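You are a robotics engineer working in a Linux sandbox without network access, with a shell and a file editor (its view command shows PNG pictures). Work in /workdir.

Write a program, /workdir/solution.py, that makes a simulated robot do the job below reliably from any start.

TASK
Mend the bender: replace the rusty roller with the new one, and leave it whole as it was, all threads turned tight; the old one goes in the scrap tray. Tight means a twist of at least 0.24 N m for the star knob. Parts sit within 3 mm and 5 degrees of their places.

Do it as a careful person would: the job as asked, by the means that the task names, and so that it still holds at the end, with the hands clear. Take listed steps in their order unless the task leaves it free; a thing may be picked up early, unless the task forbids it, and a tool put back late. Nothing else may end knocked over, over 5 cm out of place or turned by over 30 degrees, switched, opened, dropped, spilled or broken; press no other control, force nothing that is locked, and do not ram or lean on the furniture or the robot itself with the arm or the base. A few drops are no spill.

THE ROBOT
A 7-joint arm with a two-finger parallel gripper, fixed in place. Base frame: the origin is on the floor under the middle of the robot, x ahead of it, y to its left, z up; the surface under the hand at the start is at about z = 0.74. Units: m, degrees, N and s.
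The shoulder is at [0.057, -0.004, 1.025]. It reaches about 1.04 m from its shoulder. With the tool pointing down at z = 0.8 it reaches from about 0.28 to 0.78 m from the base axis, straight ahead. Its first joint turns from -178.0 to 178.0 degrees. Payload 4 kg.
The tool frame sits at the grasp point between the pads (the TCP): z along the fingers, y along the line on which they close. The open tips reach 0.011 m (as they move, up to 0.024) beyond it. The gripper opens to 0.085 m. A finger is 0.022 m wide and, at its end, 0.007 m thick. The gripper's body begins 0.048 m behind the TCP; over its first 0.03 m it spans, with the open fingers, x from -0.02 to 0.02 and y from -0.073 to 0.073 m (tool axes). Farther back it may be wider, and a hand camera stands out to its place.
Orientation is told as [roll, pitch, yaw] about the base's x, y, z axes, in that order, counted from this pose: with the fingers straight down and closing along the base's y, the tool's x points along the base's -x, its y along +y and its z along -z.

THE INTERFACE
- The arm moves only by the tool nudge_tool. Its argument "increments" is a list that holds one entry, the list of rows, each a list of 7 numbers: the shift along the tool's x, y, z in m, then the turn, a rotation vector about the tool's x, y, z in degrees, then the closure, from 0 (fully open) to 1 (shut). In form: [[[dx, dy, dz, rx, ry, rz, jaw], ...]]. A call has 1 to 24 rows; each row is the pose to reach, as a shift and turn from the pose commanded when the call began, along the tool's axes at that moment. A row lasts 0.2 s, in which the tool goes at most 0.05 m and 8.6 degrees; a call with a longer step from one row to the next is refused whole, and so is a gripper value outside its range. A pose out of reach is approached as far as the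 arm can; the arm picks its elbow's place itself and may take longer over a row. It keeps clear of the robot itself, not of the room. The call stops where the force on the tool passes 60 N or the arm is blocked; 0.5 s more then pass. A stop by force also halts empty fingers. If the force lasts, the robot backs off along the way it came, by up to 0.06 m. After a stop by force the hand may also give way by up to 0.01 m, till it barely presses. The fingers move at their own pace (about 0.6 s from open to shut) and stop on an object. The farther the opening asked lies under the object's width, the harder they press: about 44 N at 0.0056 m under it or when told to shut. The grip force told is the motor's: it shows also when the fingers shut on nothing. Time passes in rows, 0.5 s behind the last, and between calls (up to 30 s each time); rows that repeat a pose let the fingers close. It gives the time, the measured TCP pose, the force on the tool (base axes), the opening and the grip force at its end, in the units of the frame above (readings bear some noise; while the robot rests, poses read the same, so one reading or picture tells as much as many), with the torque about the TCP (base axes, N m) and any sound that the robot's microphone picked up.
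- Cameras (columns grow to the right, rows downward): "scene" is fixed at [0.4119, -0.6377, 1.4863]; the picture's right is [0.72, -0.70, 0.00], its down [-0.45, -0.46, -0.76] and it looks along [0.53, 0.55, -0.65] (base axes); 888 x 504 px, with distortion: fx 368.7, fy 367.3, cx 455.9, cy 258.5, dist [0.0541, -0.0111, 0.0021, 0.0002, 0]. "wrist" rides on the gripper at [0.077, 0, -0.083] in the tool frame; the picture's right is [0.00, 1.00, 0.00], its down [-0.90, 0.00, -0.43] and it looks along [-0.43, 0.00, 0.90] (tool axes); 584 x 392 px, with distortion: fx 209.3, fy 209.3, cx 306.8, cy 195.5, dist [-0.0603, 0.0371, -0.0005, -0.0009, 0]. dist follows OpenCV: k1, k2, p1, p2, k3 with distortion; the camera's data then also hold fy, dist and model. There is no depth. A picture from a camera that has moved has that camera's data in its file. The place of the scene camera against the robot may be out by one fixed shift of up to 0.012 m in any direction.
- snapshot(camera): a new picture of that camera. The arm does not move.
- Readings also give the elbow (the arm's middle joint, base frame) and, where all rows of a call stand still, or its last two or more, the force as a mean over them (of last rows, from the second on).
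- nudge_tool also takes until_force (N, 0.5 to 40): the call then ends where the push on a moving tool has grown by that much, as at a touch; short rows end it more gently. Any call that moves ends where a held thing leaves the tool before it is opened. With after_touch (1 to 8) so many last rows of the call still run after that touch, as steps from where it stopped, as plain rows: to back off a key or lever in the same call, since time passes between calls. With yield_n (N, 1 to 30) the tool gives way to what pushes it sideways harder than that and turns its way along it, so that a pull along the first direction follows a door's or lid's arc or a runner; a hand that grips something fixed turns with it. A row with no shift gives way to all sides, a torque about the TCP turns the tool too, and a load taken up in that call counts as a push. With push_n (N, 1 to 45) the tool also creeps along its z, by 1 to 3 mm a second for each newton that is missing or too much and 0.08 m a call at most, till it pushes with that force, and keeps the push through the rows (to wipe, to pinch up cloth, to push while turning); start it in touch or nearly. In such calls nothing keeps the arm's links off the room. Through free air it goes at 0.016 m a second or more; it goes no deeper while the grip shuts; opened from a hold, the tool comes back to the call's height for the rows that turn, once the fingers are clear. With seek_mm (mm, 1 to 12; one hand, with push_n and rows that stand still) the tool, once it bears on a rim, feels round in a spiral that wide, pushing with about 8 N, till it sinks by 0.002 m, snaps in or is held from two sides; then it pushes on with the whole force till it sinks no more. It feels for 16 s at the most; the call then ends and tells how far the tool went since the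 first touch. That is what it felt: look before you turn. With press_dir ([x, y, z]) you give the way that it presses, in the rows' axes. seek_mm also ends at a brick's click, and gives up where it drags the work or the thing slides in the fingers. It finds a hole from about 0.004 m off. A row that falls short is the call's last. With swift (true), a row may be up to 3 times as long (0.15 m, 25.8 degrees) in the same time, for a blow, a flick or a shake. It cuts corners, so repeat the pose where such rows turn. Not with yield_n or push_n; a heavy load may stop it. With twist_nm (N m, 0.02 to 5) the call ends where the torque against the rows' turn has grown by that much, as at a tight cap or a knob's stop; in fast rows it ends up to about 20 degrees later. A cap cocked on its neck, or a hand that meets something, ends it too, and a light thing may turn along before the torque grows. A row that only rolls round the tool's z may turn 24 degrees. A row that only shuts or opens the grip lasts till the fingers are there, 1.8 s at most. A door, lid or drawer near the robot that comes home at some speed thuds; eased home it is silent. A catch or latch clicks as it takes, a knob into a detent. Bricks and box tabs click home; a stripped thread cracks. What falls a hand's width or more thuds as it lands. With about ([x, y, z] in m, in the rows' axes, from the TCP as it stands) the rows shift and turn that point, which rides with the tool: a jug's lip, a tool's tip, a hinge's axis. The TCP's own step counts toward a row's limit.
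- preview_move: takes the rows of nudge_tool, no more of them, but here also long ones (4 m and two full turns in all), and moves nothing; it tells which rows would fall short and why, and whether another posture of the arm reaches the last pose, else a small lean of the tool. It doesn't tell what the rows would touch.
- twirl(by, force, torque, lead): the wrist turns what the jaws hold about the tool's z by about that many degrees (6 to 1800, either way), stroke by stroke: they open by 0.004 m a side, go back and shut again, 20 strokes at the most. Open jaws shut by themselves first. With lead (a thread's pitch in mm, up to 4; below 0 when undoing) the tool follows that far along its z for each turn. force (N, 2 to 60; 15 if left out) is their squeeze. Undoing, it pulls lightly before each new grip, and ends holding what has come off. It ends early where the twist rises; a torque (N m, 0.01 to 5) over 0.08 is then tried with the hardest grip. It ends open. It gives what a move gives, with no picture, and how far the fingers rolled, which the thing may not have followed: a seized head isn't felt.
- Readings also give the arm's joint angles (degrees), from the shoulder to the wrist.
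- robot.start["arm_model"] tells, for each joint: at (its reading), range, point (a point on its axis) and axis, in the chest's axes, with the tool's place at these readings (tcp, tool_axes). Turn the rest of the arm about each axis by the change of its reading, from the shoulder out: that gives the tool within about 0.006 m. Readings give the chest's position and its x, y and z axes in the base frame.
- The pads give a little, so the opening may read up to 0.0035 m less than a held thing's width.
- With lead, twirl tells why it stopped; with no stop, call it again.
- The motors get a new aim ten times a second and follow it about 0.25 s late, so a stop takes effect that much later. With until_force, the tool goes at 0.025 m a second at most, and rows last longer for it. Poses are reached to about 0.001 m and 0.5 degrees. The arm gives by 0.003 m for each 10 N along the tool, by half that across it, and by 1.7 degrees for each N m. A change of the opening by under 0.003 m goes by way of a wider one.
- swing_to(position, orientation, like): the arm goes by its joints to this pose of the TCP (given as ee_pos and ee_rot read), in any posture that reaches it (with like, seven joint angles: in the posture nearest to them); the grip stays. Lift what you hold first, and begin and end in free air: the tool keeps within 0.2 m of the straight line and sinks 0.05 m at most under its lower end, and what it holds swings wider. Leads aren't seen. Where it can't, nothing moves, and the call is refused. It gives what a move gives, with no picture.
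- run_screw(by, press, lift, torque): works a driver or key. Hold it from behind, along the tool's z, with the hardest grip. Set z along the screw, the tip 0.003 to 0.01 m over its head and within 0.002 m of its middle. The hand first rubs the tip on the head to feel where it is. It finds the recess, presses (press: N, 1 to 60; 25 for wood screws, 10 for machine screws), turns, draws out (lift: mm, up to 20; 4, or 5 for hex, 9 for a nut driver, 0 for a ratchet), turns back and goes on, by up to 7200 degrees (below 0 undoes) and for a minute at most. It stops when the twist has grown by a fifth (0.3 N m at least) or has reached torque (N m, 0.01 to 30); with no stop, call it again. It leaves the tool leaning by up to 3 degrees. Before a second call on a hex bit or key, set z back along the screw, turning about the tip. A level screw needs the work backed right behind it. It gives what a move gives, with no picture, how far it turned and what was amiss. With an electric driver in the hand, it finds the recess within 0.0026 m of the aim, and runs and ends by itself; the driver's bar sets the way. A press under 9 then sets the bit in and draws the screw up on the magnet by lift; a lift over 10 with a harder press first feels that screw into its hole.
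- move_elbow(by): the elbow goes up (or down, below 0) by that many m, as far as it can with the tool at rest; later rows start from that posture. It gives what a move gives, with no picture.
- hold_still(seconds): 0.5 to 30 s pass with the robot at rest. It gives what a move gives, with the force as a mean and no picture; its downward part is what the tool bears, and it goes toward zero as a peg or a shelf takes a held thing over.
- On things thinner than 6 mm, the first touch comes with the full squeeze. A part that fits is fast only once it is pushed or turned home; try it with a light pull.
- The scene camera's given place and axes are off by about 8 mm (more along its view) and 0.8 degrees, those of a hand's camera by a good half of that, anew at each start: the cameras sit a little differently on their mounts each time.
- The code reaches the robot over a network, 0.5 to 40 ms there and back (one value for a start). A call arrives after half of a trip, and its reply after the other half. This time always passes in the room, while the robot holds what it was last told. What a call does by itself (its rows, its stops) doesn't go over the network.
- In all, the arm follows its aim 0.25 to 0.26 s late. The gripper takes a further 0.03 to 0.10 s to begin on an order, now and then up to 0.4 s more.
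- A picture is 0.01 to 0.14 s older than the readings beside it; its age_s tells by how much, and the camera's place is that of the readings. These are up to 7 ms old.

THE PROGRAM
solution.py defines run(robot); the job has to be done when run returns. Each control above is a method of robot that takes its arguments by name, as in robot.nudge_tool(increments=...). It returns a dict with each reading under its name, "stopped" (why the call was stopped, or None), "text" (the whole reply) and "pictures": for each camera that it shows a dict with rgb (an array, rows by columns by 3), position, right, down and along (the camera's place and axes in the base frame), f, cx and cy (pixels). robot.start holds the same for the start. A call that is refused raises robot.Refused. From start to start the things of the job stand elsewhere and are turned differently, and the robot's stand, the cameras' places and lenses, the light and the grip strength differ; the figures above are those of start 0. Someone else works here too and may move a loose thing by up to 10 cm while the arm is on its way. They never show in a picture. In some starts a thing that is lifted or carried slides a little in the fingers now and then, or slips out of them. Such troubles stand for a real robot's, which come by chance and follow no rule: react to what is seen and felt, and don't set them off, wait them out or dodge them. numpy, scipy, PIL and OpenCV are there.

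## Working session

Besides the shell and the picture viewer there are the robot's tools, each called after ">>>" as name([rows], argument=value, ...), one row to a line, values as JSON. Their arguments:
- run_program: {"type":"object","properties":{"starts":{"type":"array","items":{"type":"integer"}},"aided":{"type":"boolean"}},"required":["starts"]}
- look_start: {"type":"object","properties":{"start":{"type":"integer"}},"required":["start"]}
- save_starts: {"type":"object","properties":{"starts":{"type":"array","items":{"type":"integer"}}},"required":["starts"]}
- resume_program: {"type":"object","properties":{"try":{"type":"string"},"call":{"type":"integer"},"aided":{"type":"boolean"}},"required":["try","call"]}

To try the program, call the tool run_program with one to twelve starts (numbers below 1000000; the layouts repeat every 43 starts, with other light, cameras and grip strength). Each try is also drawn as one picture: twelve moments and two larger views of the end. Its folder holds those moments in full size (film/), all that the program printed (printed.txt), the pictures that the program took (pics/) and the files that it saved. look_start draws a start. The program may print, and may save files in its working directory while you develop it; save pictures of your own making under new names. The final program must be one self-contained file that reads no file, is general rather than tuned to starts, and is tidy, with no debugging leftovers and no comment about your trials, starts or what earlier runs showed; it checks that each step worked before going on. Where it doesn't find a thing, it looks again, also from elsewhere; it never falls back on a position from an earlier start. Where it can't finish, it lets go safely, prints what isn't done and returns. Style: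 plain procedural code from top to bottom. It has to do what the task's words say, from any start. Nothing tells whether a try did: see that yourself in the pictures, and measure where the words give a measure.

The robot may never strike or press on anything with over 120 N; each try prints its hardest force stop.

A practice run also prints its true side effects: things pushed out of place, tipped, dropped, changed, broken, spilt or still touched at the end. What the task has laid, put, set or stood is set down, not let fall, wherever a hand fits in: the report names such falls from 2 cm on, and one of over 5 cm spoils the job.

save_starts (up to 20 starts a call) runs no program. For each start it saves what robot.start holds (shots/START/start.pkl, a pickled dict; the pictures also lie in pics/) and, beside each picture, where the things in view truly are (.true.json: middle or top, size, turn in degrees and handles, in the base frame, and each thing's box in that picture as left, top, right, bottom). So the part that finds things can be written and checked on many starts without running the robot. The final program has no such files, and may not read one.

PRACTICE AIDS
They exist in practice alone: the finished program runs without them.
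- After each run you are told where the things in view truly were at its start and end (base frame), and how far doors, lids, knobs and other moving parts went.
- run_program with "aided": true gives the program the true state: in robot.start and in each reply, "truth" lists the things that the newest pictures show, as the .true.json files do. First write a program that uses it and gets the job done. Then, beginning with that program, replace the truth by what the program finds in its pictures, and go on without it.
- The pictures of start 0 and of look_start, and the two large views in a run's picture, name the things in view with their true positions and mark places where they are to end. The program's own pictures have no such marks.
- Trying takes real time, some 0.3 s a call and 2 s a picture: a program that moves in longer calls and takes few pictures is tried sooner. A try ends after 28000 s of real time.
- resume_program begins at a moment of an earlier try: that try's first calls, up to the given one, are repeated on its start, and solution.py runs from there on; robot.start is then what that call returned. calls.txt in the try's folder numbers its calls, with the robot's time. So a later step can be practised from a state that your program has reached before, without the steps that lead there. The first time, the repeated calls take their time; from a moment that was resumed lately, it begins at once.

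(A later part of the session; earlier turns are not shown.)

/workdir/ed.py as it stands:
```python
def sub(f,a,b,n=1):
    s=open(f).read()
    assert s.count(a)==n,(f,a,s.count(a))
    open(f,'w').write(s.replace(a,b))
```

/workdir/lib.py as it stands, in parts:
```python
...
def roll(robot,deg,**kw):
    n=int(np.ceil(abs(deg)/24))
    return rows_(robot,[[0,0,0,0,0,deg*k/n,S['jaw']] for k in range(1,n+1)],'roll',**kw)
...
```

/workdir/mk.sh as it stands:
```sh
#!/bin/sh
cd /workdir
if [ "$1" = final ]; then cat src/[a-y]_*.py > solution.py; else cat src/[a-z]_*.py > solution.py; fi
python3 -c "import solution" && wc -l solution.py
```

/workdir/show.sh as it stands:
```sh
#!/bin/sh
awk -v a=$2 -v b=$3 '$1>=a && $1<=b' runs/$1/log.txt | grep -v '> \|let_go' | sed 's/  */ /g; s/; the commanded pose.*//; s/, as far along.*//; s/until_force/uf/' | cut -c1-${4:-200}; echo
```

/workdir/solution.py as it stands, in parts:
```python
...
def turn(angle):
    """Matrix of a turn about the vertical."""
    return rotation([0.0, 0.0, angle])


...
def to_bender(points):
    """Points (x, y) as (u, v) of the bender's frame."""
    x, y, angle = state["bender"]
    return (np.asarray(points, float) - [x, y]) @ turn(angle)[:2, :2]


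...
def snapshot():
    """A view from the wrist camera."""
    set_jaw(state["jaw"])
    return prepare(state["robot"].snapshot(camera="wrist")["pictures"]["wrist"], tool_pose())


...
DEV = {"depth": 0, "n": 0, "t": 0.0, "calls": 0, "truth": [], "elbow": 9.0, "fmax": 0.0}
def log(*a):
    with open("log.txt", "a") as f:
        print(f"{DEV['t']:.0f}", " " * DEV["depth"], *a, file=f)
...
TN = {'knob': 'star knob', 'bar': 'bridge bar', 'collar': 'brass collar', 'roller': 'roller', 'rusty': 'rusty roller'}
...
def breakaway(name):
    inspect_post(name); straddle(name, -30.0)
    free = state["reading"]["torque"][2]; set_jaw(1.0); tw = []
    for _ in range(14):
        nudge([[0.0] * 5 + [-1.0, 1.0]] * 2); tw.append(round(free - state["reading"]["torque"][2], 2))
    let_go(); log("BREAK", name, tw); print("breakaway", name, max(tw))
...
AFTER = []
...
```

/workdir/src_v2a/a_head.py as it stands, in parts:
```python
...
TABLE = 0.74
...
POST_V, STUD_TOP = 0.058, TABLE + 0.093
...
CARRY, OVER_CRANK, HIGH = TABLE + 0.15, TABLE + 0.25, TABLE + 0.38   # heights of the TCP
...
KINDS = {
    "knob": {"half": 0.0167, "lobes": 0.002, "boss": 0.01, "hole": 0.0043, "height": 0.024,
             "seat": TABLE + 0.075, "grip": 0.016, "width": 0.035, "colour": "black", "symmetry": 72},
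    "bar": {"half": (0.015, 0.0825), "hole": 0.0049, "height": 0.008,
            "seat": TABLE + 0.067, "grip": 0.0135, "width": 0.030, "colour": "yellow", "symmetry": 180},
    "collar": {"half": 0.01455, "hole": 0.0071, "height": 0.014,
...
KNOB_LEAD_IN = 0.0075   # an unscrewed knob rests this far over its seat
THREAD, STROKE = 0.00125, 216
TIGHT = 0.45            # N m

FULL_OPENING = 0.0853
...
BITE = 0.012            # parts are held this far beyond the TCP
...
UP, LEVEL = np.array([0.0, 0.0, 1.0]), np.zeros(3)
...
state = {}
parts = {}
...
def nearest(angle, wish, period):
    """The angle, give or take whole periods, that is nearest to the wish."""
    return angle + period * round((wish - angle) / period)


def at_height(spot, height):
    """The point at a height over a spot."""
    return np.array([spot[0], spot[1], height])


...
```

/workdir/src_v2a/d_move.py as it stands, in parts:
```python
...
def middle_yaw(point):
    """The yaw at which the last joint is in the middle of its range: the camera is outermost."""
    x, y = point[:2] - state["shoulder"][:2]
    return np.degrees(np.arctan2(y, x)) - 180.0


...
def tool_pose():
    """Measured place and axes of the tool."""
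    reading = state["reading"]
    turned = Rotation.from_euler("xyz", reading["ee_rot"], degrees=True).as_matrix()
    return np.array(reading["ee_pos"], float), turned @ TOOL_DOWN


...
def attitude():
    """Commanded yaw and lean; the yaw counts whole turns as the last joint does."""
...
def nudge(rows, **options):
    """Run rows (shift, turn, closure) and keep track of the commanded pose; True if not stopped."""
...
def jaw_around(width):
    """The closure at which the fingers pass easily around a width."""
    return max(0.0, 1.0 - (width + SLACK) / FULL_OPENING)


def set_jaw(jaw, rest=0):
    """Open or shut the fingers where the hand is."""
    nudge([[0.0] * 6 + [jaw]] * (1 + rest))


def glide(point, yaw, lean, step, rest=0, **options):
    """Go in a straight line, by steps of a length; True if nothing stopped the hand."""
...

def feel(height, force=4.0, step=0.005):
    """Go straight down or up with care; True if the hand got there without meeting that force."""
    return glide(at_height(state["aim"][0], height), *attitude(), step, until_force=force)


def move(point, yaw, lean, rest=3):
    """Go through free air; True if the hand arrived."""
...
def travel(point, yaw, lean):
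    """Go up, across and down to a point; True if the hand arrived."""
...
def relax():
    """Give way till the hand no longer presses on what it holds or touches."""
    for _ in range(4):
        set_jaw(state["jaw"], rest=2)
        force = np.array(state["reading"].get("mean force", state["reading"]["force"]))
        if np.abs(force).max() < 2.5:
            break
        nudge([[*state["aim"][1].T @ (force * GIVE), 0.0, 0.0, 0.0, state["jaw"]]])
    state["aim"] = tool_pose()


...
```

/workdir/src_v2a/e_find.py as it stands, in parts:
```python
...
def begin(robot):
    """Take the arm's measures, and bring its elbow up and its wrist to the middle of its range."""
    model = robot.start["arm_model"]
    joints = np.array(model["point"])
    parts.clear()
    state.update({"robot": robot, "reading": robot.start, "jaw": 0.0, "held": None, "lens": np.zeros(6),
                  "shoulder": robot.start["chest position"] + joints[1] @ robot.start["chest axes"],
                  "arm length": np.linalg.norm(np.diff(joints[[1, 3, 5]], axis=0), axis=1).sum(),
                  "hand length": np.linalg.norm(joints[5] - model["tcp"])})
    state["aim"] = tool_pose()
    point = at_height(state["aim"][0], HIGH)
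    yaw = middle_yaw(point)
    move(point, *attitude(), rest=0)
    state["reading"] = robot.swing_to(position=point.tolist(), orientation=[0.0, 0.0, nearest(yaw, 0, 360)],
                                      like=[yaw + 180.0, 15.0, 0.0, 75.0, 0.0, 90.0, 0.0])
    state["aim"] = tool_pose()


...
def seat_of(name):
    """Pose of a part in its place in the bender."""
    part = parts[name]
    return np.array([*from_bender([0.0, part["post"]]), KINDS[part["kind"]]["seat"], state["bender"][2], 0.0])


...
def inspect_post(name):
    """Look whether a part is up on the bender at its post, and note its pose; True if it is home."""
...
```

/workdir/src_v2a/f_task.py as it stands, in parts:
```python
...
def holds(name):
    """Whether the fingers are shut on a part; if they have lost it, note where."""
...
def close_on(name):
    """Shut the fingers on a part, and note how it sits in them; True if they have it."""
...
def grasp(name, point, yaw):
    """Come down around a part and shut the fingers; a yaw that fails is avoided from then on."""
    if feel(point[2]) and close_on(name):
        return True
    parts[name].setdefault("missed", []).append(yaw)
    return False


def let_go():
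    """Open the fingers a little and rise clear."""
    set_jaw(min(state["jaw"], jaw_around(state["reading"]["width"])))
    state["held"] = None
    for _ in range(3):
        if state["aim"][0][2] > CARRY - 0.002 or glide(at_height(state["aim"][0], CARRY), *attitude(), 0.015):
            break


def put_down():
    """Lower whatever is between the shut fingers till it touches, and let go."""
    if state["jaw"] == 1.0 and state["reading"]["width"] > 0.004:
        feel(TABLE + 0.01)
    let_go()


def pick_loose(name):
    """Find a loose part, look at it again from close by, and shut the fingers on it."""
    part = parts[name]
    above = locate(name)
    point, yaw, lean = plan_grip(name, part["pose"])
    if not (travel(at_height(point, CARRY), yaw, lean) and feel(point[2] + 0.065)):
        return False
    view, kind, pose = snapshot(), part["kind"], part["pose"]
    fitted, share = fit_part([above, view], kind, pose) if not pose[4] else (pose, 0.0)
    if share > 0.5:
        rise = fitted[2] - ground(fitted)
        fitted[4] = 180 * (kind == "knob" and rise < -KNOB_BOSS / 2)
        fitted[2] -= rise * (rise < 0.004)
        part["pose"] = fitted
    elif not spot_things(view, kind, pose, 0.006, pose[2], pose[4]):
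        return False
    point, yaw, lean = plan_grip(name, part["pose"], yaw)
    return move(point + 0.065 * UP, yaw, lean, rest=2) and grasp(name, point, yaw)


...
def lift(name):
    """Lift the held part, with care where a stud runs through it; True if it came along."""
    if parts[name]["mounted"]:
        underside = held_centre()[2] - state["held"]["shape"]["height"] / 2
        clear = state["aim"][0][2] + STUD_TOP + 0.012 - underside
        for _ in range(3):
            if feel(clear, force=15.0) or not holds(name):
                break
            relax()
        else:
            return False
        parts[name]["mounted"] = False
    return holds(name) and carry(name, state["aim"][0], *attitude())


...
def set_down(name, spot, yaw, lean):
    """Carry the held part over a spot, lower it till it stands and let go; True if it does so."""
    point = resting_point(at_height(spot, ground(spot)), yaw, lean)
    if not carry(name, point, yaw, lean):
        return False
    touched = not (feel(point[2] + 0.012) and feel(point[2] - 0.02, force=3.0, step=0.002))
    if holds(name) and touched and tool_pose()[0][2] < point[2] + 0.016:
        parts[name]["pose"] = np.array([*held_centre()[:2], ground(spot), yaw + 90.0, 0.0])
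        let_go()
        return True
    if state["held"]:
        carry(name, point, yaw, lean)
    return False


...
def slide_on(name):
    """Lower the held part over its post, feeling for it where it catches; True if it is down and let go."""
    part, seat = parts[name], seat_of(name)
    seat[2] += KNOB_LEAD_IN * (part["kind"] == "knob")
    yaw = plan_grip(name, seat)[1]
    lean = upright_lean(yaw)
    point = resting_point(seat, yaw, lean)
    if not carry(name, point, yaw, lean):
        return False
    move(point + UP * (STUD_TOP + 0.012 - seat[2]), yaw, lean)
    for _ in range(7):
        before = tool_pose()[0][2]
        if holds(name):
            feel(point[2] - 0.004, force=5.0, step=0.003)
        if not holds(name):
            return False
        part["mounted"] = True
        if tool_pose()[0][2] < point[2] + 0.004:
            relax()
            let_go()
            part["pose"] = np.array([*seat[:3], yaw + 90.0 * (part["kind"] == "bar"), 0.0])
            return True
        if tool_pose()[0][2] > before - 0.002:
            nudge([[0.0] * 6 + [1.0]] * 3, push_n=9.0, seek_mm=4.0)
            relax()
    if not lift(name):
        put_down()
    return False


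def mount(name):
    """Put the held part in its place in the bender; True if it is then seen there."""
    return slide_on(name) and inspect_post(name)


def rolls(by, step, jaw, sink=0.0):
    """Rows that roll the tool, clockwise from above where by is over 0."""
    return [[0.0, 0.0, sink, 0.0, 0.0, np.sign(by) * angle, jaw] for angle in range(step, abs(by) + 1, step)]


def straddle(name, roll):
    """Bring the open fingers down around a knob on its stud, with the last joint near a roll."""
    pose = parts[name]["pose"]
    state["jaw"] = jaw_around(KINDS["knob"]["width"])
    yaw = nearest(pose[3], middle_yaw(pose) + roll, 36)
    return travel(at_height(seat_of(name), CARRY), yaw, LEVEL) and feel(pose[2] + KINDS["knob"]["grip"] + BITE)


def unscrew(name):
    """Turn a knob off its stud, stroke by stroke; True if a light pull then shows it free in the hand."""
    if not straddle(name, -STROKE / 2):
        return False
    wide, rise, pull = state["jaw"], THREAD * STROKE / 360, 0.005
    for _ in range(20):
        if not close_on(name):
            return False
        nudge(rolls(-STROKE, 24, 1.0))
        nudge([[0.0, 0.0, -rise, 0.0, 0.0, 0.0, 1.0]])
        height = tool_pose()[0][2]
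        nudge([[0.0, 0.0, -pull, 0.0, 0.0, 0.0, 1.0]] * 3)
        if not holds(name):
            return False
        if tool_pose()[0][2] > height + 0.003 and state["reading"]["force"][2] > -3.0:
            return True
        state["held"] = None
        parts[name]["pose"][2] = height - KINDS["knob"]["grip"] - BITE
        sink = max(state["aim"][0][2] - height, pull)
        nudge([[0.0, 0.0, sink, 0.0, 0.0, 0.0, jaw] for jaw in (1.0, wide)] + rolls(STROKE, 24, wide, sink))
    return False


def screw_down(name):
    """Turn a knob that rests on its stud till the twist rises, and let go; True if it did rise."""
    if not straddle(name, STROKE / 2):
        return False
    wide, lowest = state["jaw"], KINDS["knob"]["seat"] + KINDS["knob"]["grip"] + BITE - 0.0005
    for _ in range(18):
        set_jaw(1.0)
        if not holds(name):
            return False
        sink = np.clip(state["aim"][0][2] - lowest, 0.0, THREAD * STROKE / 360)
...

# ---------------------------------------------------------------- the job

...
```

```bash
cd /workdir && ./show.sh 020_start151 456 508 150 | grep -v 'spot_things\|candid\|PIC\|= True'; ./show.sh 020_start151 572 590 150 | head -12;  ./show.sh 020_start151 615 634 150 | grep '^[0-9]* \.'
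```

```text
456 .245 9 [0.4718, -0.0911, 0.891] [0.2, 0.2, -89.7] F [-0.3, -1.0, 0.9] Tz -0.02 w 0.0127 j [-77, 54] 
458 .246 5 [0.4682, -0.1667, 0.8901] [-0.2, -0.1, -89.7] F [-0.21, -0.81, -0.09] Tz -0.01 w 0.0656 j [-77, 64] 
458 .247 1 [0.4682, -0.1666, 0.8902] [-0.2, -0.1, -89.7] F [0.41, -0.11, 0.39] Tz 0.02 w 0.0656 j [-77, 64] 
458 < fit_part roller = [[0.4327, -0.1488, 0.7362, -0.4317, 0.0],1]
458 < examine new roller = [[0.4327, -0.1488, 0.7362, -0.4317, 0.0],view]
458 < locate new roller = view
458 < plan_grip new roller = [[0.4327, -0.1488, 0.7652],-119.9,[0.0, -0.0, 0.0]]
462 .249 7 [0.434, -0.1495, 0.8908] [-0.1, 0.0, -119.7] F [-0.13, 0.2, -0.19] Tz -0.03 w 0.0656 j [-73, 35] 
465 .250 13 {'uf': 4.0} [0.4345, -0.1489, 0.8302] [-0.1, 0.0, -119.7] F [-0.2, 0.0, 0.3] Tz 0.04 w 0.0656 j [-67, 30] 
465 .251 1 [0.4348, -0.1488, 0.8303] [-0.1, 0.0, -119.7] F [-0.21, -0.04, 0.09] Tz 0.01 w 0.0656 j [-67, 30] 
465 < fit_part roller = [[0.4335, -0.1473, 0.7416, -13.6361, 0.0],1]
465 < plan_grip new roller = [[0.4335, -0.1473, 0.769],-119.9,[0.0, -0.0, 0.0]]
467 .253 3 [0.4346, -0.1473, 0.8332] [-0.1, 0.0, -119.7] F [0.31, 0.06, -0.08] Tz -0.01 w 0.0656 j [-68, 30] 
470 .254 13 {'uf': 4.0} [0.4343, -0.1472, 0.7693] [-0.1, 0.0, -119.7] F [0.6, -0.5, 0.0] Tz -0.01 w 0.0656 j [-60, 24] 
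472 .255 1 [0.4347, -0.1476, 0.7695] [-0.3, 0.0, -120.2] F [0.01, 0.53, 0.39] Tz -0.02 w 0.0519 j [-60, 24] 
473 .256 5 [0.4317, -0.1467, 0.8906] [-0.1, 0.0, -120.1] F [-0.4, -0.2, -4.9] Tz 0.05 w 0.0519 j [-73, 35] 
474 .257 4 [0.4319, -0.1468, 0.8901] [-0.1, 0.0, -120.1] F [0.01, -0.3, -4.86] Tz 0.01 w 0.0519 j [-73, 35] 
474 < plan_grip new roller = [[0.638, -0.0333, 0.789],-89.92,[0.0, 0.0, 0.0]]
478 .258 11 [0.6379, -0.0326, 0.8894] [-0.1, -0.1, -89.9] F [0.77, 0.39, -4.34] Tz -0.02 w 0.0515 j [-68, 60] 
479 .259 4 [0.6406, -0.0323, 0.8735] [-0.1, -0.1, -89.9] F [-0.15, -0.11, -4.82] Tz 0.03 w 0.0515 j [-68, 59] 
483 .260 20 {'uf': 5.0} [0.6386, -0.0325, 0.8366] [-0.2, -0.1, -89.9] F [0.1, 0.0, -4.4] Tz -0.04 w 0.0515 j [-66, 58] stopped in row 16: TOUCH
484 .261 2 [0.6386, -0.0326, 0.8365] [-0.3, 0.0, -89.9] F [-1.7, 0.69, -4.74] Tz 0.0 w 0.0515 j [-66, 58] 
485 .262 18 {'uf': 5.0} [0.6385, -0.0332, 0.8291] [-0.3, -0.1, -89.9] F [-3.6, 1.8, -2.8] Tz 0.04 w 0.0515 j [-65, 58] stopped in row 5: TOUCH
486 .263 2 [0.6386, -0.0332, 0.8291] [-0.4, -0.1, -89.9] F [-4.32, 0.51, -3.53] Tz 0.01 w 0.0515 j [-65, 58] 
487 .264 15 {'uf': 5.0} [0.6387, -0.0332, 0.825] [-0.2, -0.1, -89.9] F [-3.7, 0.8, -3.9] Tz 0.02 w 0.0515 j [-65, 58] stopped in row 3: TOUCH
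488 .265 2 [0.6387, -0.0332, 0.825] [-0.2, -0.1, -89.9] F [-3.24, 1.41, -4.43] Tz -0.01 w 0.0515 j [-65, 58] 
489 .266 14 {'uf': 5.0} [0.6388, -0.0333, 0.8229] [-0.4, 0.0, -89.8] F [-2.4, 1.7, -4.2] Tz -0.02 w 0.0515 j [-65, 58] stopped in row 3: TOUCH
490 .267 2 [0.6385, -0.0333, 0.8226] [0.1, 0.2, -89.8] F [-3.26, 1.54, -4.03] Tz 0.01 w 0.0515 j [-65, 58] 
492 .268 13 {'uf': 5.0} [0.6387, -0.0333, 0.8018] [-0.1, 0.2, -89.8] F [-3.3, 1.7, -5.9] Tz 0.0 w 0.0515 j [-64, 57] stopped in row 8: TOUCH
493 .269 2 [0.6387, -0.0333, 0.8018] [-0.1, 0.2, -89.8] F [-3.05, 1.33, -5.04] Tz 0.01 w 0.0515 j [-64, 57] 
494 .270 6 {'uf': 5.0} [0.6385, -0.0331, 0.7979] [-0.1, 0.2, -89.8] F [-3.5, 2.6, -4.3] Tz -0.01 w 0.0515 j [-63, 57] stopped in row 4: TOUCH
495 .271 2 [0.6385, -0.033, 0.7979] [-0.1, 0.2, -89.8] F [-4.34, 1.95, -3.88] Tz 0.04 w 0.0515 j [-63, 57] 
497 .272 5 {'uf': 5.0} [0.6385, -0.0332, 0.7956] [-0.2, 0.1, -89.8] F [-3.6, 1.6, -4.7] Tz 0.01 w 0.0515 j [-63, 57] stopped in row 3: TOUCH
498 .273 2 [0.6385, -0.0332, 0.7956] [-0.3, 0.1, -89.7] F [-5.73, 1.1, -3.51] Tz 0.02 w 0.0515 j [-63, 57] 
501 .274 16 {'uf': 15.0} [0.6395, -0.0342, 0.8759] [-0.1, 0.1, -89.9] F [-0.1, -0.2, -4.1] Tz 0.02 w 0.0515 j [-66, 60] 
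502 .275 1 [0.6378, -0.0331, 0.8914] [-0.1, 0.1, -89.9] F [-0.1, 0.4, -5.0] Tz -0.04 w 0.0515 j [-67, 61] 
503 .276 4 [0.6379, -0.033, 0.8917] [-0.1, 0.1, -89.8] F [0.0, -0.04, -4.62] Tz 0.0 w 0.0515 j [-67, 61] 
503 < slide_on new roller = False
503 < mount new roller = False
503 < free_spot new roller = [0.4381, -0.0956]
506 .277 9 [0.5384, -0.1517, 0.8922] [-0.1, 0.1, -89.8] F [-0.53, -0.19, -4.05] Tz 0.0 w 0.0515 j [-72, 66] 
507 .278 1 [0.5384, -0.1516, 0.8922] [-0.1, 0.1, -89.8] F [0.08, 0.09, -4.33] Tz 0.04 w 0.0515 j [-72, 66] 
507 INHAND roller off [-0.1 -0.4 2.7] tilt 0 w 0.0515

572 .318 20 {'uf': 5.0} [0.6376, -0.0326, 0.8154] [0.1, 0.0, -89.6] F [2.5, -2.6, -5.2] Tz 0.03 w 0.052 j [-62, 58] stopped in row 20: TOUCH
573 .319 2 [0.6376, -0.0326, 0.8154] [0.1, 0.0, -89.6] F [2.59, -1.13, -5.13] Tz 0.02 w 0.052 j [-62, 58] 
576 .320 11 {'uf': 5.0} [0.6373, -0.0328, 0.7887] [0.1, 0.0, -89.6] F [1.5, -0.1, -2.3] Tz 0.04 w 0.052 j [-60, 58] stopped in row 11: TOUCH
577 .321 2 [0.6373, -0.0328, 0.7887] [0.1, 0.0, -89.6] F [0.55, -0.34, -2.63] Tz 0.01 w 0.052 j [-60, 58] 
578 .322 3 [0.6373, -0.0328, 0.7887] [0.1, 0.0, -89.6] F [0.41, -0.35, -2.74] Tz 0.01 w 0.052 j [-60, 58] 
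579 .323 1 [0.6373, -0.0328, 0.7887] [0.1, 0.0, -89.6] F [0.2, 0.0, -3.1] Tz -0.05 w 0.052 j [-60, 58] 
580 .324 3 [0.6373, -0.0328, 0.7887] [0.1, 0.0, -89.6] F [-0.12, 0.16, -2.81] Tz 0.0 w 0.052 j [-60, 58] 
581 .325 1 [0.6373, -0.0328, 0.7887] [0.1, 0.0, -89.6] F [-1.0, -0.7, -0.9] Tz -0.01 w 0.052 j [-60, 58] 
582 .326 3 [0.6373, -0.0328, 0.7887] [0.1, 0.0, -89.6] F [-0.2, -0.06, -0.51] Tz 0.03 w 0.052 j [-60, 58] 
582 < relax = None
584 .327 1 [0.6374, -0.0328, 0.7889] [0.1, 0.0, -89.6] F [-0.05, -0.03, -0.29] Tz 0.02 w 0.0654 j [-60, 58] 
585 .328 7 [0.6383, -0.0321, 0.8884] [0.1, 0.1, -89.6] F [-0.4, 0.5, 0.4] Tz 0.01 w 0.0654 j [-64, 62] 
616 .349 20 {'uf': 5.0} [0.6385, -0.0322, 0.8324] [-0.1, 0.0, -89.8] F [-0.8, 0.2, -0.1] Tz 0.01 w 0.0301 j [-61, 60] stopped in row 16: TOUCH
617 .350 2 [0.6384, -0.0322, 0.8323] [-0.1, 0.0, -89.8] F [-0.51, -0.25, 0.3] Tz 0.02 w 0.0301 j [-61, 60] 
618 .351 6 {'uf': 5.0} [0.6385, -0.0321, 0.8324] [-0.1, 0.0, -89.8] F [-0.9, 0.1, 0.9] Tz 0.02 w 0.0301 j [-61, 60] stopped in row 3: TOUCH
618 .352 2 [0.6384, -0.0322, 0.8323] [-0.1, 0.0, -89.8] F [-0.49, -0.2, 0.03] Tz 0.01 w 0.0301 j [-61, 60] 
626 .353 3 {'push_n': 9.0, 'seek_mm': 4.0} [0.6376, -0.0324, 0.8196] [1.1, 0.3, -90.2] F [-1.16, -1.04, 5.89] Tz -0.01 w 0.0301 j [-59, 58] stopped in
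627 .354 3 [0.6375, -0.0327, 0.8196] [1.1, 0.3, -90.2] F [0.97, 0.36, -0.13] Tz 0.0 w 0.0301 j [-59, 59] 
628 .355 2 {'uf': 5.0} [0.6375, -0.0327, 0.8196] [1.1, 0.3, -90.2] F [0.4, -0.3, 1.3] Tz 0.02 w 0.0301 j [-59, 59] stopped in row 2: TOUCH
629 .356 2 [0.6375, -0.0327, 0.8196] [1.1, 0.3, -90.2] F [0.16, -0.01, 0.16] Tz -0.01 w 0.0301 j [-59, 59] 
630 .357 3 [0.6375, -0.0327, 0.8196] [1.1, 0.3, -90.2] F [-0.06, -0.25, -0.15] Tz 0.02 w 0.0301 j [-59, 59] 
631 .358 1 [0.6375, -0.0327, 0.8196] [1.1, 0.3, -90.2] F [0.05, 0.12, -0.06] Tz -0.02 w 0.0427 j [-59, 59] 
633 .359 5 [0.6358, -0.0333, 0.8896] [1.2, 0.4, -90.2] F [1.1, 0.4, 1.2] Tz 0.01 w 0.0427 j [-61, 62] 
634 .360 4 [0.6374, -0.052, 0.8901] [0.1, -0.1, -90.2] F [0.0, -0.41, 0.07] Tz 0.01 w 0.0427 j [-62, 64] 
```

```bash
cd /workdir && python3 - <<'E'
from ed import sub
f='src/a_head.py'
sub(f,"TIGHT = 0.45            # N m\n","TIGHT, TIGHT_ENOUGH = 0.45, 0.33   # N m: the twist aimed at, and the least that is accepted\n")
f='src/d_move.py'
sub(f,'''def feel(height, force=4.0, step=0.005):
    """Go straight down or up with care; True if the hand got there without meeting that force."""
    return glide(at_height(state["aim"][0], height), *attitude(), step, until_force=force)
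''','''def straight_to(height):
    """The point at a height straight over or under the TCP."""
    return at_height(state["aim"][0], height)


def feel(point, force=4.0, step=0.005):
    """Go on with care; True if the hand got there without meeting that force."""
    return glide(point, *attitude(), step, until_force=force)
''')
sub(f,'''    """Give way till the hand no longer presses on what it holds or touches."""
    for _ in range(4):
        set_jaw(state["jaw"], rest=2)
        force = np.array(state["reading"].get("mean force", state["reading"]["force"]))
        if np.abs(force).max() < 2.5:
''','''    """Give way till the hand no longer presses down or sideways on anything."""
    for _ in range(4):
        set_jaw(state["jaw"], rest=2)
        force = np.array(state["reading"].get("mean force", state["reading"]["force"]))
        force[2] = max(force[2], 0.0)
        if np.abs(force).max() < 2.0:
''')
f='src/e_find.py'
sub(f,'at_height(state["aim"][0], HIGH)','straight_to(HIGH)',2)
f='src/f_task.py'
sub(f,"if feel(point[2]) and close_on(name):","if feel(point) and close_on(name):")
sub(f,'glide(at_height(state["aim"][0], CARRY), *attitude(), 0.015)','glide(straight_to(CARRY), *attitude(), 0.015)')
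sub(f,"feel(TABLE + 0.01)","feel(straight_to(TABLE + 0.01))")
sub(f,"feel(point[2] + 0.065)","feel(point + 0.065 * UP)")
sub(f,'''clear = state["aim"][0][2] + STUD_TOP + 0.012 - underside''','''clear = state["aim"][0] + UP * (STUD_TOP + 0.012 - underside)''')
sub(f,"if feel(clear, force=15.0) or","if feel(straight_to(clear[2]), force=15.0) or")
sub(f,'''clear = state["aim"][0] + UP * (STUD_TOP + 0.012 - underside)''','''clear = state["aim"][0][2] + STUD_TOP + 0.012 - underside''')
sub(f,"feel(straight_to(clear[2]), force=15.0)","feel(straight_to(clear), force=15.0)")
sub(f,"not (feel(point[2] + 0.012) and feel(point[2] - 0.02, force=3.0, step=0.002))","not (feel(point + 0.012 * UP) and feel(point - 0.02 * UP, force=3.0, step=0.002))")
s=open(f).read()
a=s.index('    move(point + UP * (STUD_TOP'); b=s.index('def mount(')
s=s[:a]+'''    feel(point + UP * (STUD_TOP + 0.006 - seat[2]))
    seeks, part["mounted"] = 0, True
    while holds(name) and seeks < 4:
        before = tool_pose()[0][2]
        feel(straight_to(point[2] - 0.004), force=5.0, step=0.003)
        height = tool_pose()[0][2]
        relax()
        if not holds(name):
            break
        if height < point[2] + 0.006:
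            let_go()
            part["pose"] = np.array([*seat[:3], yaw + 90.0 * (part["kind"] == "bar"), 0.0])
            return True
        if height > before - 0.002:
            seeks += 1
            nudge([[0.0] * 6 + [1.0]] * 3, push_n=9.0, seek_mm=4.0)
    if state["held"] and not lift(name):
        put_down()
    return False


'''+s[b:]
a=s.index('def straddle('); b=s.index('# ---------------------------------------------------------------- the job')
s=s[:a]+'''def straddle(name, roll):
    """Bring the open fingers down around a knob on its stud, with the last joint near a roll."""
    pose = parts[name]["pose"]
    state["jaw"] = jaw_around(KINDS["knob"]["width"])
    point = at_height(seat_of(name), pose[2] + KINDS["knob"]["grip"] + BITE)
    return travel(at_height(point, CARRY), nearest(pose[3], middle_yaw(pose) + roll, 36), LEVEL) and feel(point)


def follow_thread(end):
    """Move the shut fingers by one stroke's worth of thread towards a height of the knob."""
    most = THREAD * STROKE / 360
    sink = state["aim"][0][2] - (end + KINDS["knob"]["grip"] + BITE)
    nudge([[0.0, 0.0, np.clip(sink, -most, most), 0.0, 0.0, 0.0, 1.0]])


def unscrew(name):
    """Turn a knob off its stud, stroke by stroke; True if a light pull then shows it free in the hand."""
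    if not straddle(name, -STROKE / 2):
        return False
    wide, pull = state["jaw"], 0.005
    parts[name]["pose"][2] = KINDS["knob"]["seat"] + KNOB_LEAD_IN
    for _ in range(20):
        if not close_on(name):
            return False
        nudge(rolls(-STROKE, 24, 1.0))
        follow_thread(parts[name]["pose"][2] + 0.001)
        height = tool_pose()[0][2]
        nudge([[0.0, 0.0, -pull, 0.0, 0.0, 0.0, 1.0]] * 3)
        if not holds(name):
            return False
        if tool_pose()[0][2] > height + 0.003 and state["reading"]["force"][2] > -3.0:
            return True
        state["held"] = None
        nudge([[0.0, 0.0, pull, 0.0, 0.0, 0.0, jaw] for jaw in (1.0, wide)] + rolls(STROKE, 24, wide, pull))
    return False


def screw_down(name):
    """Turn a knob that is on its stud till the twist rises, and let go; True if it did rise."""
    if not straddle(name, STROKE / 2):
        return False
    wide = state["jaw"]
    for _ in range(18):
        set_jaw(1.0)
        if not holds(name):
            return False
        follow_thread(KINDS["knob"]["seat"])
        if not nudge(rolls(STROKE, 18, 1.0), twist_nm=0.15):
            let_go()
            return True
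        nudge([[0.0] * 6 + [wide]] + rolls(-STROKE, 24, wide))
    return False


def tighten(name):
    """Turn a knob on by small steps, and let go; True if it took the twist that makes it tight.

    The pads may slip from one lobe to the next, so the twist is judged over three steps.
    """
    if not straddle(name, 45.0):
        return False
    idle, twists, best = state["reading"]["torque"][2], [0.0, 0.0], 0.0
    set_jaw(1.0)
    while best < TIGHT and len(twists) < 40 and holds(name):
        nudge([[0.0] * 5 + [3.0, 1.0]] * 2)
        twists.append(state["reading"]["torque"][2] - idle)
        best = max(best, np.mean(twists[-3:]))
    let_go()
    return best > TIGHT_ENOUGH


def fasten(name):
    """Put the held knob on its stud and screw it down; once it is seen to be home, turn it tight."""
    if not slide_on(name):
        return False
    for _ in range(3):
        if not (screw_down(name) and inspect_post(name)):
            return False
        if tighten(name):
            return True
    return False


'''+s[b:]
open(f,'w').write(s)
E
./mk.sh; grep -n 'grasp_force' -m1 runs/020_start141/*.txt | head -2; cat runs/020_start147/log.txt | awk '/> unscrew first/,/< unscrew first/' | grep ' 3 \[' | cut -c1-120 | sed 's/  */ /g'
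```

```text
1278 solution.py
```

```bash
cd /workdir && cat > exp/slips.py <<'E'
real_lift = lift
def lift(name):
    if "rng" not in DEV:
        DEV["rng"] = rng = np.random.default_rng(int(state["robot"].start["pictures"]["wrist"]["rgb"].sum()))
        DEV["plan"] = set(rng.choice(12, NDROPS, replace=False).tolist()); DEV["lifts"] = 0
    rng = DEV["rng"]
    ok = real_lift(name); DEV["lifts"] += 1
    if ok and DEV["lifts"] - 1 in DEV["plan"]:
        side = turn(state["bender"][2] + rng.uniform(70, 290))[:, 0] * rng.choice([0.004, 0.012, 0.03, 0.06])
        glide(state["aim"][0] + side - UP * rng.uniform(0, 0.012), *attitude(), 0.02)
        set_jaw(0.1, rest=2); nudge([[0, 0, -0.03, 0, 0, 0, 0.1]] * 4); set_jaw(1.0)
        ok = holds(name)
        truth = state["robot"].robot.snapshot(camera="scene").get("truth") or []
        log("DROP", name, np.round(side[:2], 3), [(to_bender(t["centre"][:2]).round(3).tolist(), t["centre"][2], t["tilt"]) for t in truth if t["name"] == TN[parts[name]["kind"]]])
    return ok
AFTER += [lambda: breakaway("first knob"), lambda: breakaway("second knob")]
E
./mk.sh && (echo "NDROPS = 3"; cat exp/slips.py) >> solution.py && python3 -c "import solution"
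```

```text
1278 solution.py
```

>>> run_program(starts=[142,143,144,145,146,149,150,152], aided=true)

```text
start 142: the program ran to its end; ended at 1033 s after 621 calls; force stops 0; side effects: none; picture: runs/023_start142/film.png
truly, at the start (base frame, m): roller middle [0.688, 0.133, 0.776], turned -90.0 degrees; brass collar middle [0.688, 0.133, 0.799], turned -90.0 degrees; roller middle [0.537, 0.093, 0.756], turned -168.0 degrees; brass collar middle [0.688, 0.017, 0.799], turned -90.0 degrees; bridge bar middle [0.688, 0.075, 0.811], turned -90.0 degrees; star knob middle [0.688, 0.133, 0.827], turned -90.0 degrees; star knob middle [0.688, 0.017, 0.827], turned -90.0 degrees; rusty roller middle [0.688, 0.017, 0.776], turned -90.0 degrees; scrap tray top [0.698, -0.255, 0.744], turned -90.0 degrees; scrap tray middle [0.698, -0.255, 0.757], turned -90.0 degrees
truly, at the end (base frame, m): roller middle [0.688, 0.133, 0.776], turned -90.0 degrees; brass collar middle [0.688, 0.133, 0.799], turned -90.0 degrees; roller middle [0.688, 0.017, 0.776], turned -170.0 degrees; brass collar middle [0.688, 0.017, 0.799], turned -102.0 degrees; bridge bar middle [0.689, 0.076, 0.811], turned -90.0 degrees; star knob middle [0.567, 0.225, 0.752], turned -106.0 degrees; star knob middle [0.549, -0.1, 0.757], turned 129.0 degrees; rusty roller middle [0.7, -0.254, 0.76], turned -90.0 degrees; scrap tray top [0.698, -0.255, 0.744], turned -90.0 degrees; bender crank middle [0.769, 0.104, 0.823], turned to 0.0 degrees (shut 0.0, open 360.0); scrap tray middle [0.698, -0.255, 0.757], turned -90.0 degrees; bender leaflet middle [0.971, -0.178, 0.873], turned -84.0 degrees
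truly, parts that move: bender crank turns from 0 (shut) to 360 (open) degrees: 0 at the start, 0 to 0 on the way, 0 at the end
Stopped: the first knob was not found.
Not done: screw on the first knob; screw on the second knob
breakaway first knob 0.26
breakaway second knob 0.2

start 143: the program ran to its end; ended at 1242 s after 735 calls; force stops 0; side effects: none; picture: runs/023_start143/film.png
truly, at the start (base frame, m): roller middle [0.638, -0.017, 0.776], turned -90.0 degrees; brass collar middle [0.638, -0.017, 0.799], turned -90.0 degrees; roller middle [0.731, 0.122, 0.756], turned -33.0 degrees; brass collar middle [0.638, -0.133, 0.799], turned -90.0 degrees; bridge bar middle [0.638, -0.075, 0.811], turned -90.0 degrees; star knob middle [0.638, -0.017, 0.827], turned -90.0 degrees; star knob middle [0.638, -0.133, 0.827], turned -90.0 degrees; rusty roller middle [0.638, -0.133, 0.776], turned -90.0 degrees; scrap tray top [0.648, -0.405, 0.744], turned -90.0 degrees; bender crank middle [0.719, -0.046, 0.823], turned to 0.0 degrees (shut 0.0, open 360.0)
truly, at the end (base frame, m): roller middle [0.638, -0.017, 0.776], turned -90.0 degrees; brass collar middle [0.638, -0.017, 0.799], turned -90.0 degrees; roller middle [0.638, -0.134, 0.776], turned -33.0 degrees; brass collar middle [0.638, -0.133, 0.799], turned -90.0 degrees; bridge bar middle [0.639, -0.075, 0.811], turned -90.0 degrees; star knob middle [0.638, -0.017, 0.827], turned 49.0 degrees; star knob middle [0.638, -0.133, 0.827], turned -13.0 degrees; rusty roller middle [0.647, -0.406, 0.76], turned -89.0 degrees; scrap tray top [0.648, -0.405, 0.744], turned -90.0 degrees; bender crank middle [0.719, -0.046, 0.823], turned to 0.0 degrees (shut 0.0, open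 360.0); scrap tray middle [0.648, -0.405, 0.757], turned -90.0 degrees; bender leaflet middle [0.924, -0.355, 0.873], turned -97.0 degrees
truly, parts that move: bender crank turns from 0 (shut) to 360 (open) degrees: 0 at the start, 0 to 0 on the way, 0 at the end
The bender is mended, and the rusty roller is in the scrap tray.
breakaway first knob 0.32
breakaway second knob 0.32

start 144: the program ran to its end; ended at 404 s after 260 calls; force stops 0; side effects: none; picture: runs/023_start144/film.png
truly, at the start (base frame, m): roller middle [0.638, 0.183, 0.776], turned -90.0 degrees; brass collar middle [0.638, 0.183, 0.799], turned -90.0 degrees; roller middle [0.648, 0.311, 0.756], turned -30.0 degrees; brass collar middle [0.638, 0.067, 0.799], turned -90.0 degrees; bridge bar middle [0.638, 0.125, 0.811], turned -90.0 degrees; star knob middle [0.638, 0.183, 0.827], turned -90.0 degrees; star knob middle [0.638, 0.067, 0.827], turned -90.0 degrees; rusty roller middle [0.638, 0.067, 0.776], turned -90.0 degrees; scrap tray top [0.648, -0.205, 0.744], turned -90.0 degrees; bender crank middle [0.719, 0.154, 0.823], turned to 0.0 degrees (shut 0.0, open 360.0)
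truly, at the end (base frame, m): roller middle [0.638, 0.183, 0.776], turned -90.0 degrees; brass collar middle [0.638, 0.183, 0.799], turned -90.0 degrees; roller middle [0.648, 0.311, 0.756], turned -30.0 degrees; brass collar middle [0.638, 0.067, 0.799], turned -90.0 degrees; bridge bar middle [0.638, 0.125, 0.811], turned -90.0 degrees; star knob middle [0.638, 0.183, 0.827], turned -76.0 degrees; star knob middle [0.535, 0.021, 0.755], turned 119.0 degrees; rusty roller middle [0.638, 0.067, 0.776], turned -90.0 degrees; scrap tray top [0.648, -0.205, 0.744], turned -90.0 degrees; bender crank middle [0.719, 0.154, 0.823], turned to 0.0 degrees (shut 0.0, open 360.0); scrap tray middle [0.648, -0.205, 0.757], turned -90.0 degrees; bender leaflet middle [0.898, -0.147, 0.873], turned -100.0 degrees
truly, parts that move: bender crank turns from 0 (shut) to 360 (open) degrees: 0 at the start, 0 to 0 on the way, 0 at the end
Stopped: the first knob was not found.
Not done: take off the first knob; take off the second knob; take off the bar; take off the collar; scrap the rusty roller; put on the new roller; put on the collar; put on the bar; screw on the first knob; screw on the second knob
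breakaway first knob 0.0
breakaway second knob 0.1

start 145: the program ran to its end; ended at 515 s after 300 calls; force stops 0; side effects: none; picture: runs/023_start145/film.png
truly, at the start (base frame, m): roller middle [0.638, 0.183, 0.776], turned -90.0 degrees; brass collar middle [0.638, 0.183, 0.799], turned -90.0 degrees; roller middle [0.505, 0.187, 0.756], turned -60.0 degrees; brass collar middle [0.638, 0.067, 0.799], turned -90.0 degrees; bridge bar middle [0.638, 0.125, 0.811], turned -90.0 degrees; star knob middle [0.638, 0.183, 0.827], turned -90.0 degrees; star knob middle [0.638, 0.067, 0.827], turned -90.0 degrees; rusty roller middle [0.638, 0.067, 0.776], turned -90.0 degrees; scrap tray top [0.648, -0.205, 0.744], turned -90.0 degrees; bender crank middle [0.719, 0.154, 0.823], turned to 0.0 degrees (shut 0.0, open 360.0); scrap tray middle [0.648, -0.205, 0.757], turned -90.0 degrees
truly, at the end (base frame, m): roller middle [0.638, 0.183, 0.776], turned -90.0 degrees; brass collar middle [0.638, 0.183, 0.799], turned -90.0 degrees; roller middle [0.505, 0.187, 0.756], turned -59.0 degrees; brass collar middle [0.638, 0.067, 0.799], turned -90.0 degrees; bridge bar middle [0.638, 0.125, 0.811], turned -90.0 degrees; star knob middle [0.511, 0.118, 0.755], turned 11.0 degrees; star knob middle [0.518, -0.025, 0.752], turned -105.0 degrees; rusty roller middle [0.638, 0.067, 0.776], turned -90.0 degrees; scrap tray top [0.648, -0.205, 0.744], turned -90.0 degrees; bender crank middle [0.719, 0.154, 0.823], turned to 0.0 degrees (shut 0.0, open 360.0); bender leaflet middle [0.894, -0.14, 0.873], turned -86.0 degrees; scrap tray middle [0.648, -0.205, 0.757], turned -90.0 degrees
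truly, parts that move: bender crank turns from 0 (shut) to 360 (open) degrees: 0 at the start, 0 to 0 on the way, 0 at the end
Stopped: the second knob was not found.
Not done: take off the second knob; take off the bar; take off the collar; scrap the rusty roller; put on the new roller; put on the collar; put on the bar; screw on the first knob; screw on the second knob
breakaway first knob 0.26
breakaway second knob 0.23

start 146: the program ran to its end; ended at 1196 s after 701 calls; force stops 0; side effects: none; picture: runs/023_start146/film.png
truly, at the start (base frame, m): roller middle [0.688, 0.133, 0.776], turned -90.0 degrees; brass collar middle [0.688, 0.133, 0.799], turned -90.0 degrees; roller middle [0.684, 0.271, 0.756], turned 169.0 degrees; brass collar middle [0.688, 0.017, 0.799], turned -90.0 degrees; bridge bar middle [0.688, 0.075, 0.811], turned -90.0 degrees; star knob middle [0.688, 0.133, 0.827], turned -90.0 degrees; star knob middle [0.688, 0.017, 0.827], turned -90.0 degrees; rusty roller middle [0.688, 0.017, 0.776], turned -90.0 degrees; scrap tray top [0.698, -0.255, 0.744], turned -90.0 degrees; bender crank middle [0.769, 0.104, 0.823], turned to 0.0 degrees (shut 0.0, open 360.0)
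truly, at the end (base frame, m): roller middle [0.688, 0.133, 0.776], turned -90.0 degrees; brass collar middle [0.688, 0.133, 0.799], turned -90.0 degrees; roller middle [0.688, 0.017, 0.776], turned 171.0 degrees; brass collar middle [0.688, 0.017, 0.799], turned -89.0 degrees; bridge bar middle [0.688, 0.074, 0.811], turned -90.0 degrees; star knob middle [0.688, 0.133, 0.827], turned -155.0 degrees; star knob middle [0.688, 0.017, 0.827], turned -121.0 degrees; rusty roller middle [0.698, -0.254, 0.76], turned -90.0 degrees; scrap tray top [0.698, -0.255, 0.744], turned -90.0 degrees; bender crank middle [0.769, 0.104, 0.823], turned to 0.0 degrees (shut 0.0, open 360.0); bender leaflet middle [0.996, -0.125, 0.873], turned -86.0 degrees; scrap tray middle [0.698, -0.255, 0.757], turned -90.0 degrees
truly, parts that move: bender crank turns from 0 (shut) to 360 (open) degrees: 0 at the start, 0 to 0 on the way, 0 at the end
The bender is mended, and the rusty roller is in the scrap tray.
breakaway first knob 0.42
breakaway second knob 0.29

start 149: the program ran to its end; ended at 423 s after 270 calls; force stops 0; side effects: none; picture: runs/023_start149/film.png
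truly, at the start (base frame, m): roller middle [0.638, 0.133, 0.776], turned -90.0 degrees; brass collar middle [0.638, 0.133, 0.799], turned -90.0 degrees; roller middle [0.469, 0.136, 0.756], turned -41.0 degrees; brass collar middle [0.638, 0.017, 0.799], turned -90.0 degrees; bridge bar middle [0.638, 0.075, 0.811], turned -90.0 degrees; star knob middle [0.638, 0.133, 0.827], turned -90.0 degrees; star knob middle [0.638, 0.017, 0.827], turned -90.0 degrees; rusty roller middle [0.638, 0.017, 0.776], turned -90.0 degrees; scrap tray top [0.648, -0.255, 0.744], turned -90.0 degrees; scrap tray middle [0.648, -0.255, 0.757], turned -90.0 degrees
truly, at the end (base frame, m): roller middle [0.638, 0.133, 0.776], turned -90.0 degrees; brass collar middle [0.638, 0.133, 0.799], turned -90.0 degrees; roller middle [0.469, 0.136, 0.756], turned -41.0 degrees; brass collar middle [0.638, 0.017, 0.799], turned -90.0 degrees; bridge bar middle [0.638, 0.075, 0.811], turned -90.0 degrees; star knob middle [0.638, 0.133, 0.827], turned -76.0 degrees; star knob middle [0.597, -0.132, 0.755], turned 166.0 degrees; rusty roller middle [0.638, 0.017, 0.776], turned -90.0 degrees; scrap tray top [0.648, -0.256, 0.744], turned -90.0 degrees; bender crank middle [0.719, 0.104, 0.823], turned to 0.0 degrees (shut 0.0, open 360.0); scrap tray middle [0.648, -0.256, 0.757], turned -90.0 degrees
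truly, parts that move: bender crank turns from 0 (shut) to 360 (open) degrees: 0 at the start, 0 to 0 on the way, 0 at the end
Stopped: the first knob could not be brought to its place.
Not done: take off the first knob; take off the second knob; take off the bar; take off the collar; scrap the rusty roller; put on the new roller; put on the collar; put on the bar; screw on the first knob; screw on the second knob
breakaway first knob 0.26
breakaway second knob 0.08

start 150: the program ran to its end; ended at 1074 s after 635 calls; force stops 0; side effects: none; picture: runs/023_start150/film.png
truly, at the start (base frame, m): roller middle [0.638, 0.033, 0.776], turned -90.0 degrees; brass collar middle [0.638, 0.033, 0.799], turned -90.0 degrees; roller middle [0.691, 0.159, 0.756], turned -163.0 degrees; brass collar middle [0.638, -0.083, 0.799], turned -90.0 degrees; bridge bar middle [0.638, -0.025, 0.811], turned -90.0 degrees; star knob middle [0.638, 0.033, 0.827], turned -90.0 degrees; star knob middle [0.638, -0.083, 0.827], turned -90.0 degrees; rusty roller middle [0.638, -0.083, 0.776], turned -90.0 degrees; scrap tray top [0.648, -0.355, 0.744], turned -90.0 degrees; bender crank middle [0.719, 0.004, 0.823], turned to 0.0 degrees (shut 0.0, open 360.0); scrap tray middle [0.648, -0.355, 0.757], turned -90.0 degrees; bender leaflet middle [0.869, -0.247, 0.873], turned -95.0 degrees
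truly, at the end (base frame, m): roller middle [0.638, 0.033, 0.776], turned -90.0 degrees; brass collar middle [0.638, 0.033, 0.799], turned -90.0 degrees; roller middle [0.638, -0.083, 0.776], turned -158.0 degrees; brass collar middle [0.638, -0.083, 0.799], turned -89.0 degrees; bridge bar middle [0.638, -0.024, 0.811], turned -89.0 degrees; star knob middle [0.638, 0.033, 0.827], turned -123.0 degrees; star knob middle [0.638, -0.083, 0.827], turned -166.0 degrees; rusty roller middle [0.649, -0.356, 0.76], turned -90.0 degrees; scrap tray top [0.648, -0.355, 0.744], turned -90.0 degrees; bender crank middle [0.719, 0.004, 0.823], turned to 0.0 degrees (shut 0.0, open 360.0); bender leaflet middle [0.869, -0.247, 0.873], turned -95.0 degrees; scrap tray middle [0.648, -0.355, 0.757], turned -90.0 degrees
truly, parts that move: bender crank turns from 0 (shut) to 360 (open) degrees: 0 at the start, 0 to 0 on the way, 0 at the end
The bender is mended, and the rusty roller is in the scrap tray.
breakaway first knob 0.43
breakaway second knob 0.43

start 152: the program ran to its end; ended at 970 s after 575 calls; force stops 0; side effects: rr knob0 on the floor; rr roller1 was dropped, not set down; rr bridge was dropped, not set down; picture: runs/023_start152/film.png
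truly, at the start (base frame, m): roller middle [0.638, 0.183, 0.776], turned -90.0 degrees; brass collar middle [0.638, 0.183, 0.799], turned -90.0 degrees; roller middle [0.6, 0.313, 0.756], turned -6.0 degrees; brass collar middle [0.638, 0.067, 0.799], turned -90.0 degrees; bridge bar middle [0.638, 0.125, 0.811], turned -90.0 degrees; star knob middle [0.638, 0.183, 0.827], turned -90.0 degrees; star knob middle [0.638, 0.067, 0.827], turned -90.0 degrees; rusty roller middle [0.638, 0.067, 0.776], turned -90.0 degrees; scrap tray top [0.648, -0.205, 0.744], turned -90.0 degrees
truly, at the end (base frame, m): roller middle [0.638, 0.183, 0.776], turned -90.0 degrees; brass collar middle [0.638, 0.183, 0.799], turned -90.0 degrees; roller middle [0.638, 0.067, 0.776], turned -37.0 degrees; brass collar middle [0.638, 0.067, 0.799], turned -90.0 degrees; bridge bar middle [0.637, 0.124, 0.811], turned -90.0 degrees; star knob middle [0.638, 0.067, 0.827], turned -157.0 degrees; rusty roller middle [0.647, -0.202, 0.76], turned -90.0 degrees; scrap tray top [0.648, -0.205, 0.744], turned -90.0 degrees; bender crank middle [0.719, 0.154, 0.823], turned to 0.0 degrees (shut 0.0, open 360.0); scrap tray middle [0.648, -0.205, 0.757], turned -90.0 degrees
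truly, parts that move: bender crank turns from 0 (shut) to 360 (open) degrees: 0 at the start, 0 to 0 on the way, 0 at the end
Stopped: the second knob was not found.
Not done: screw on the second knob
breakaway first knob 0.29
breakaway second knob 0.23
```

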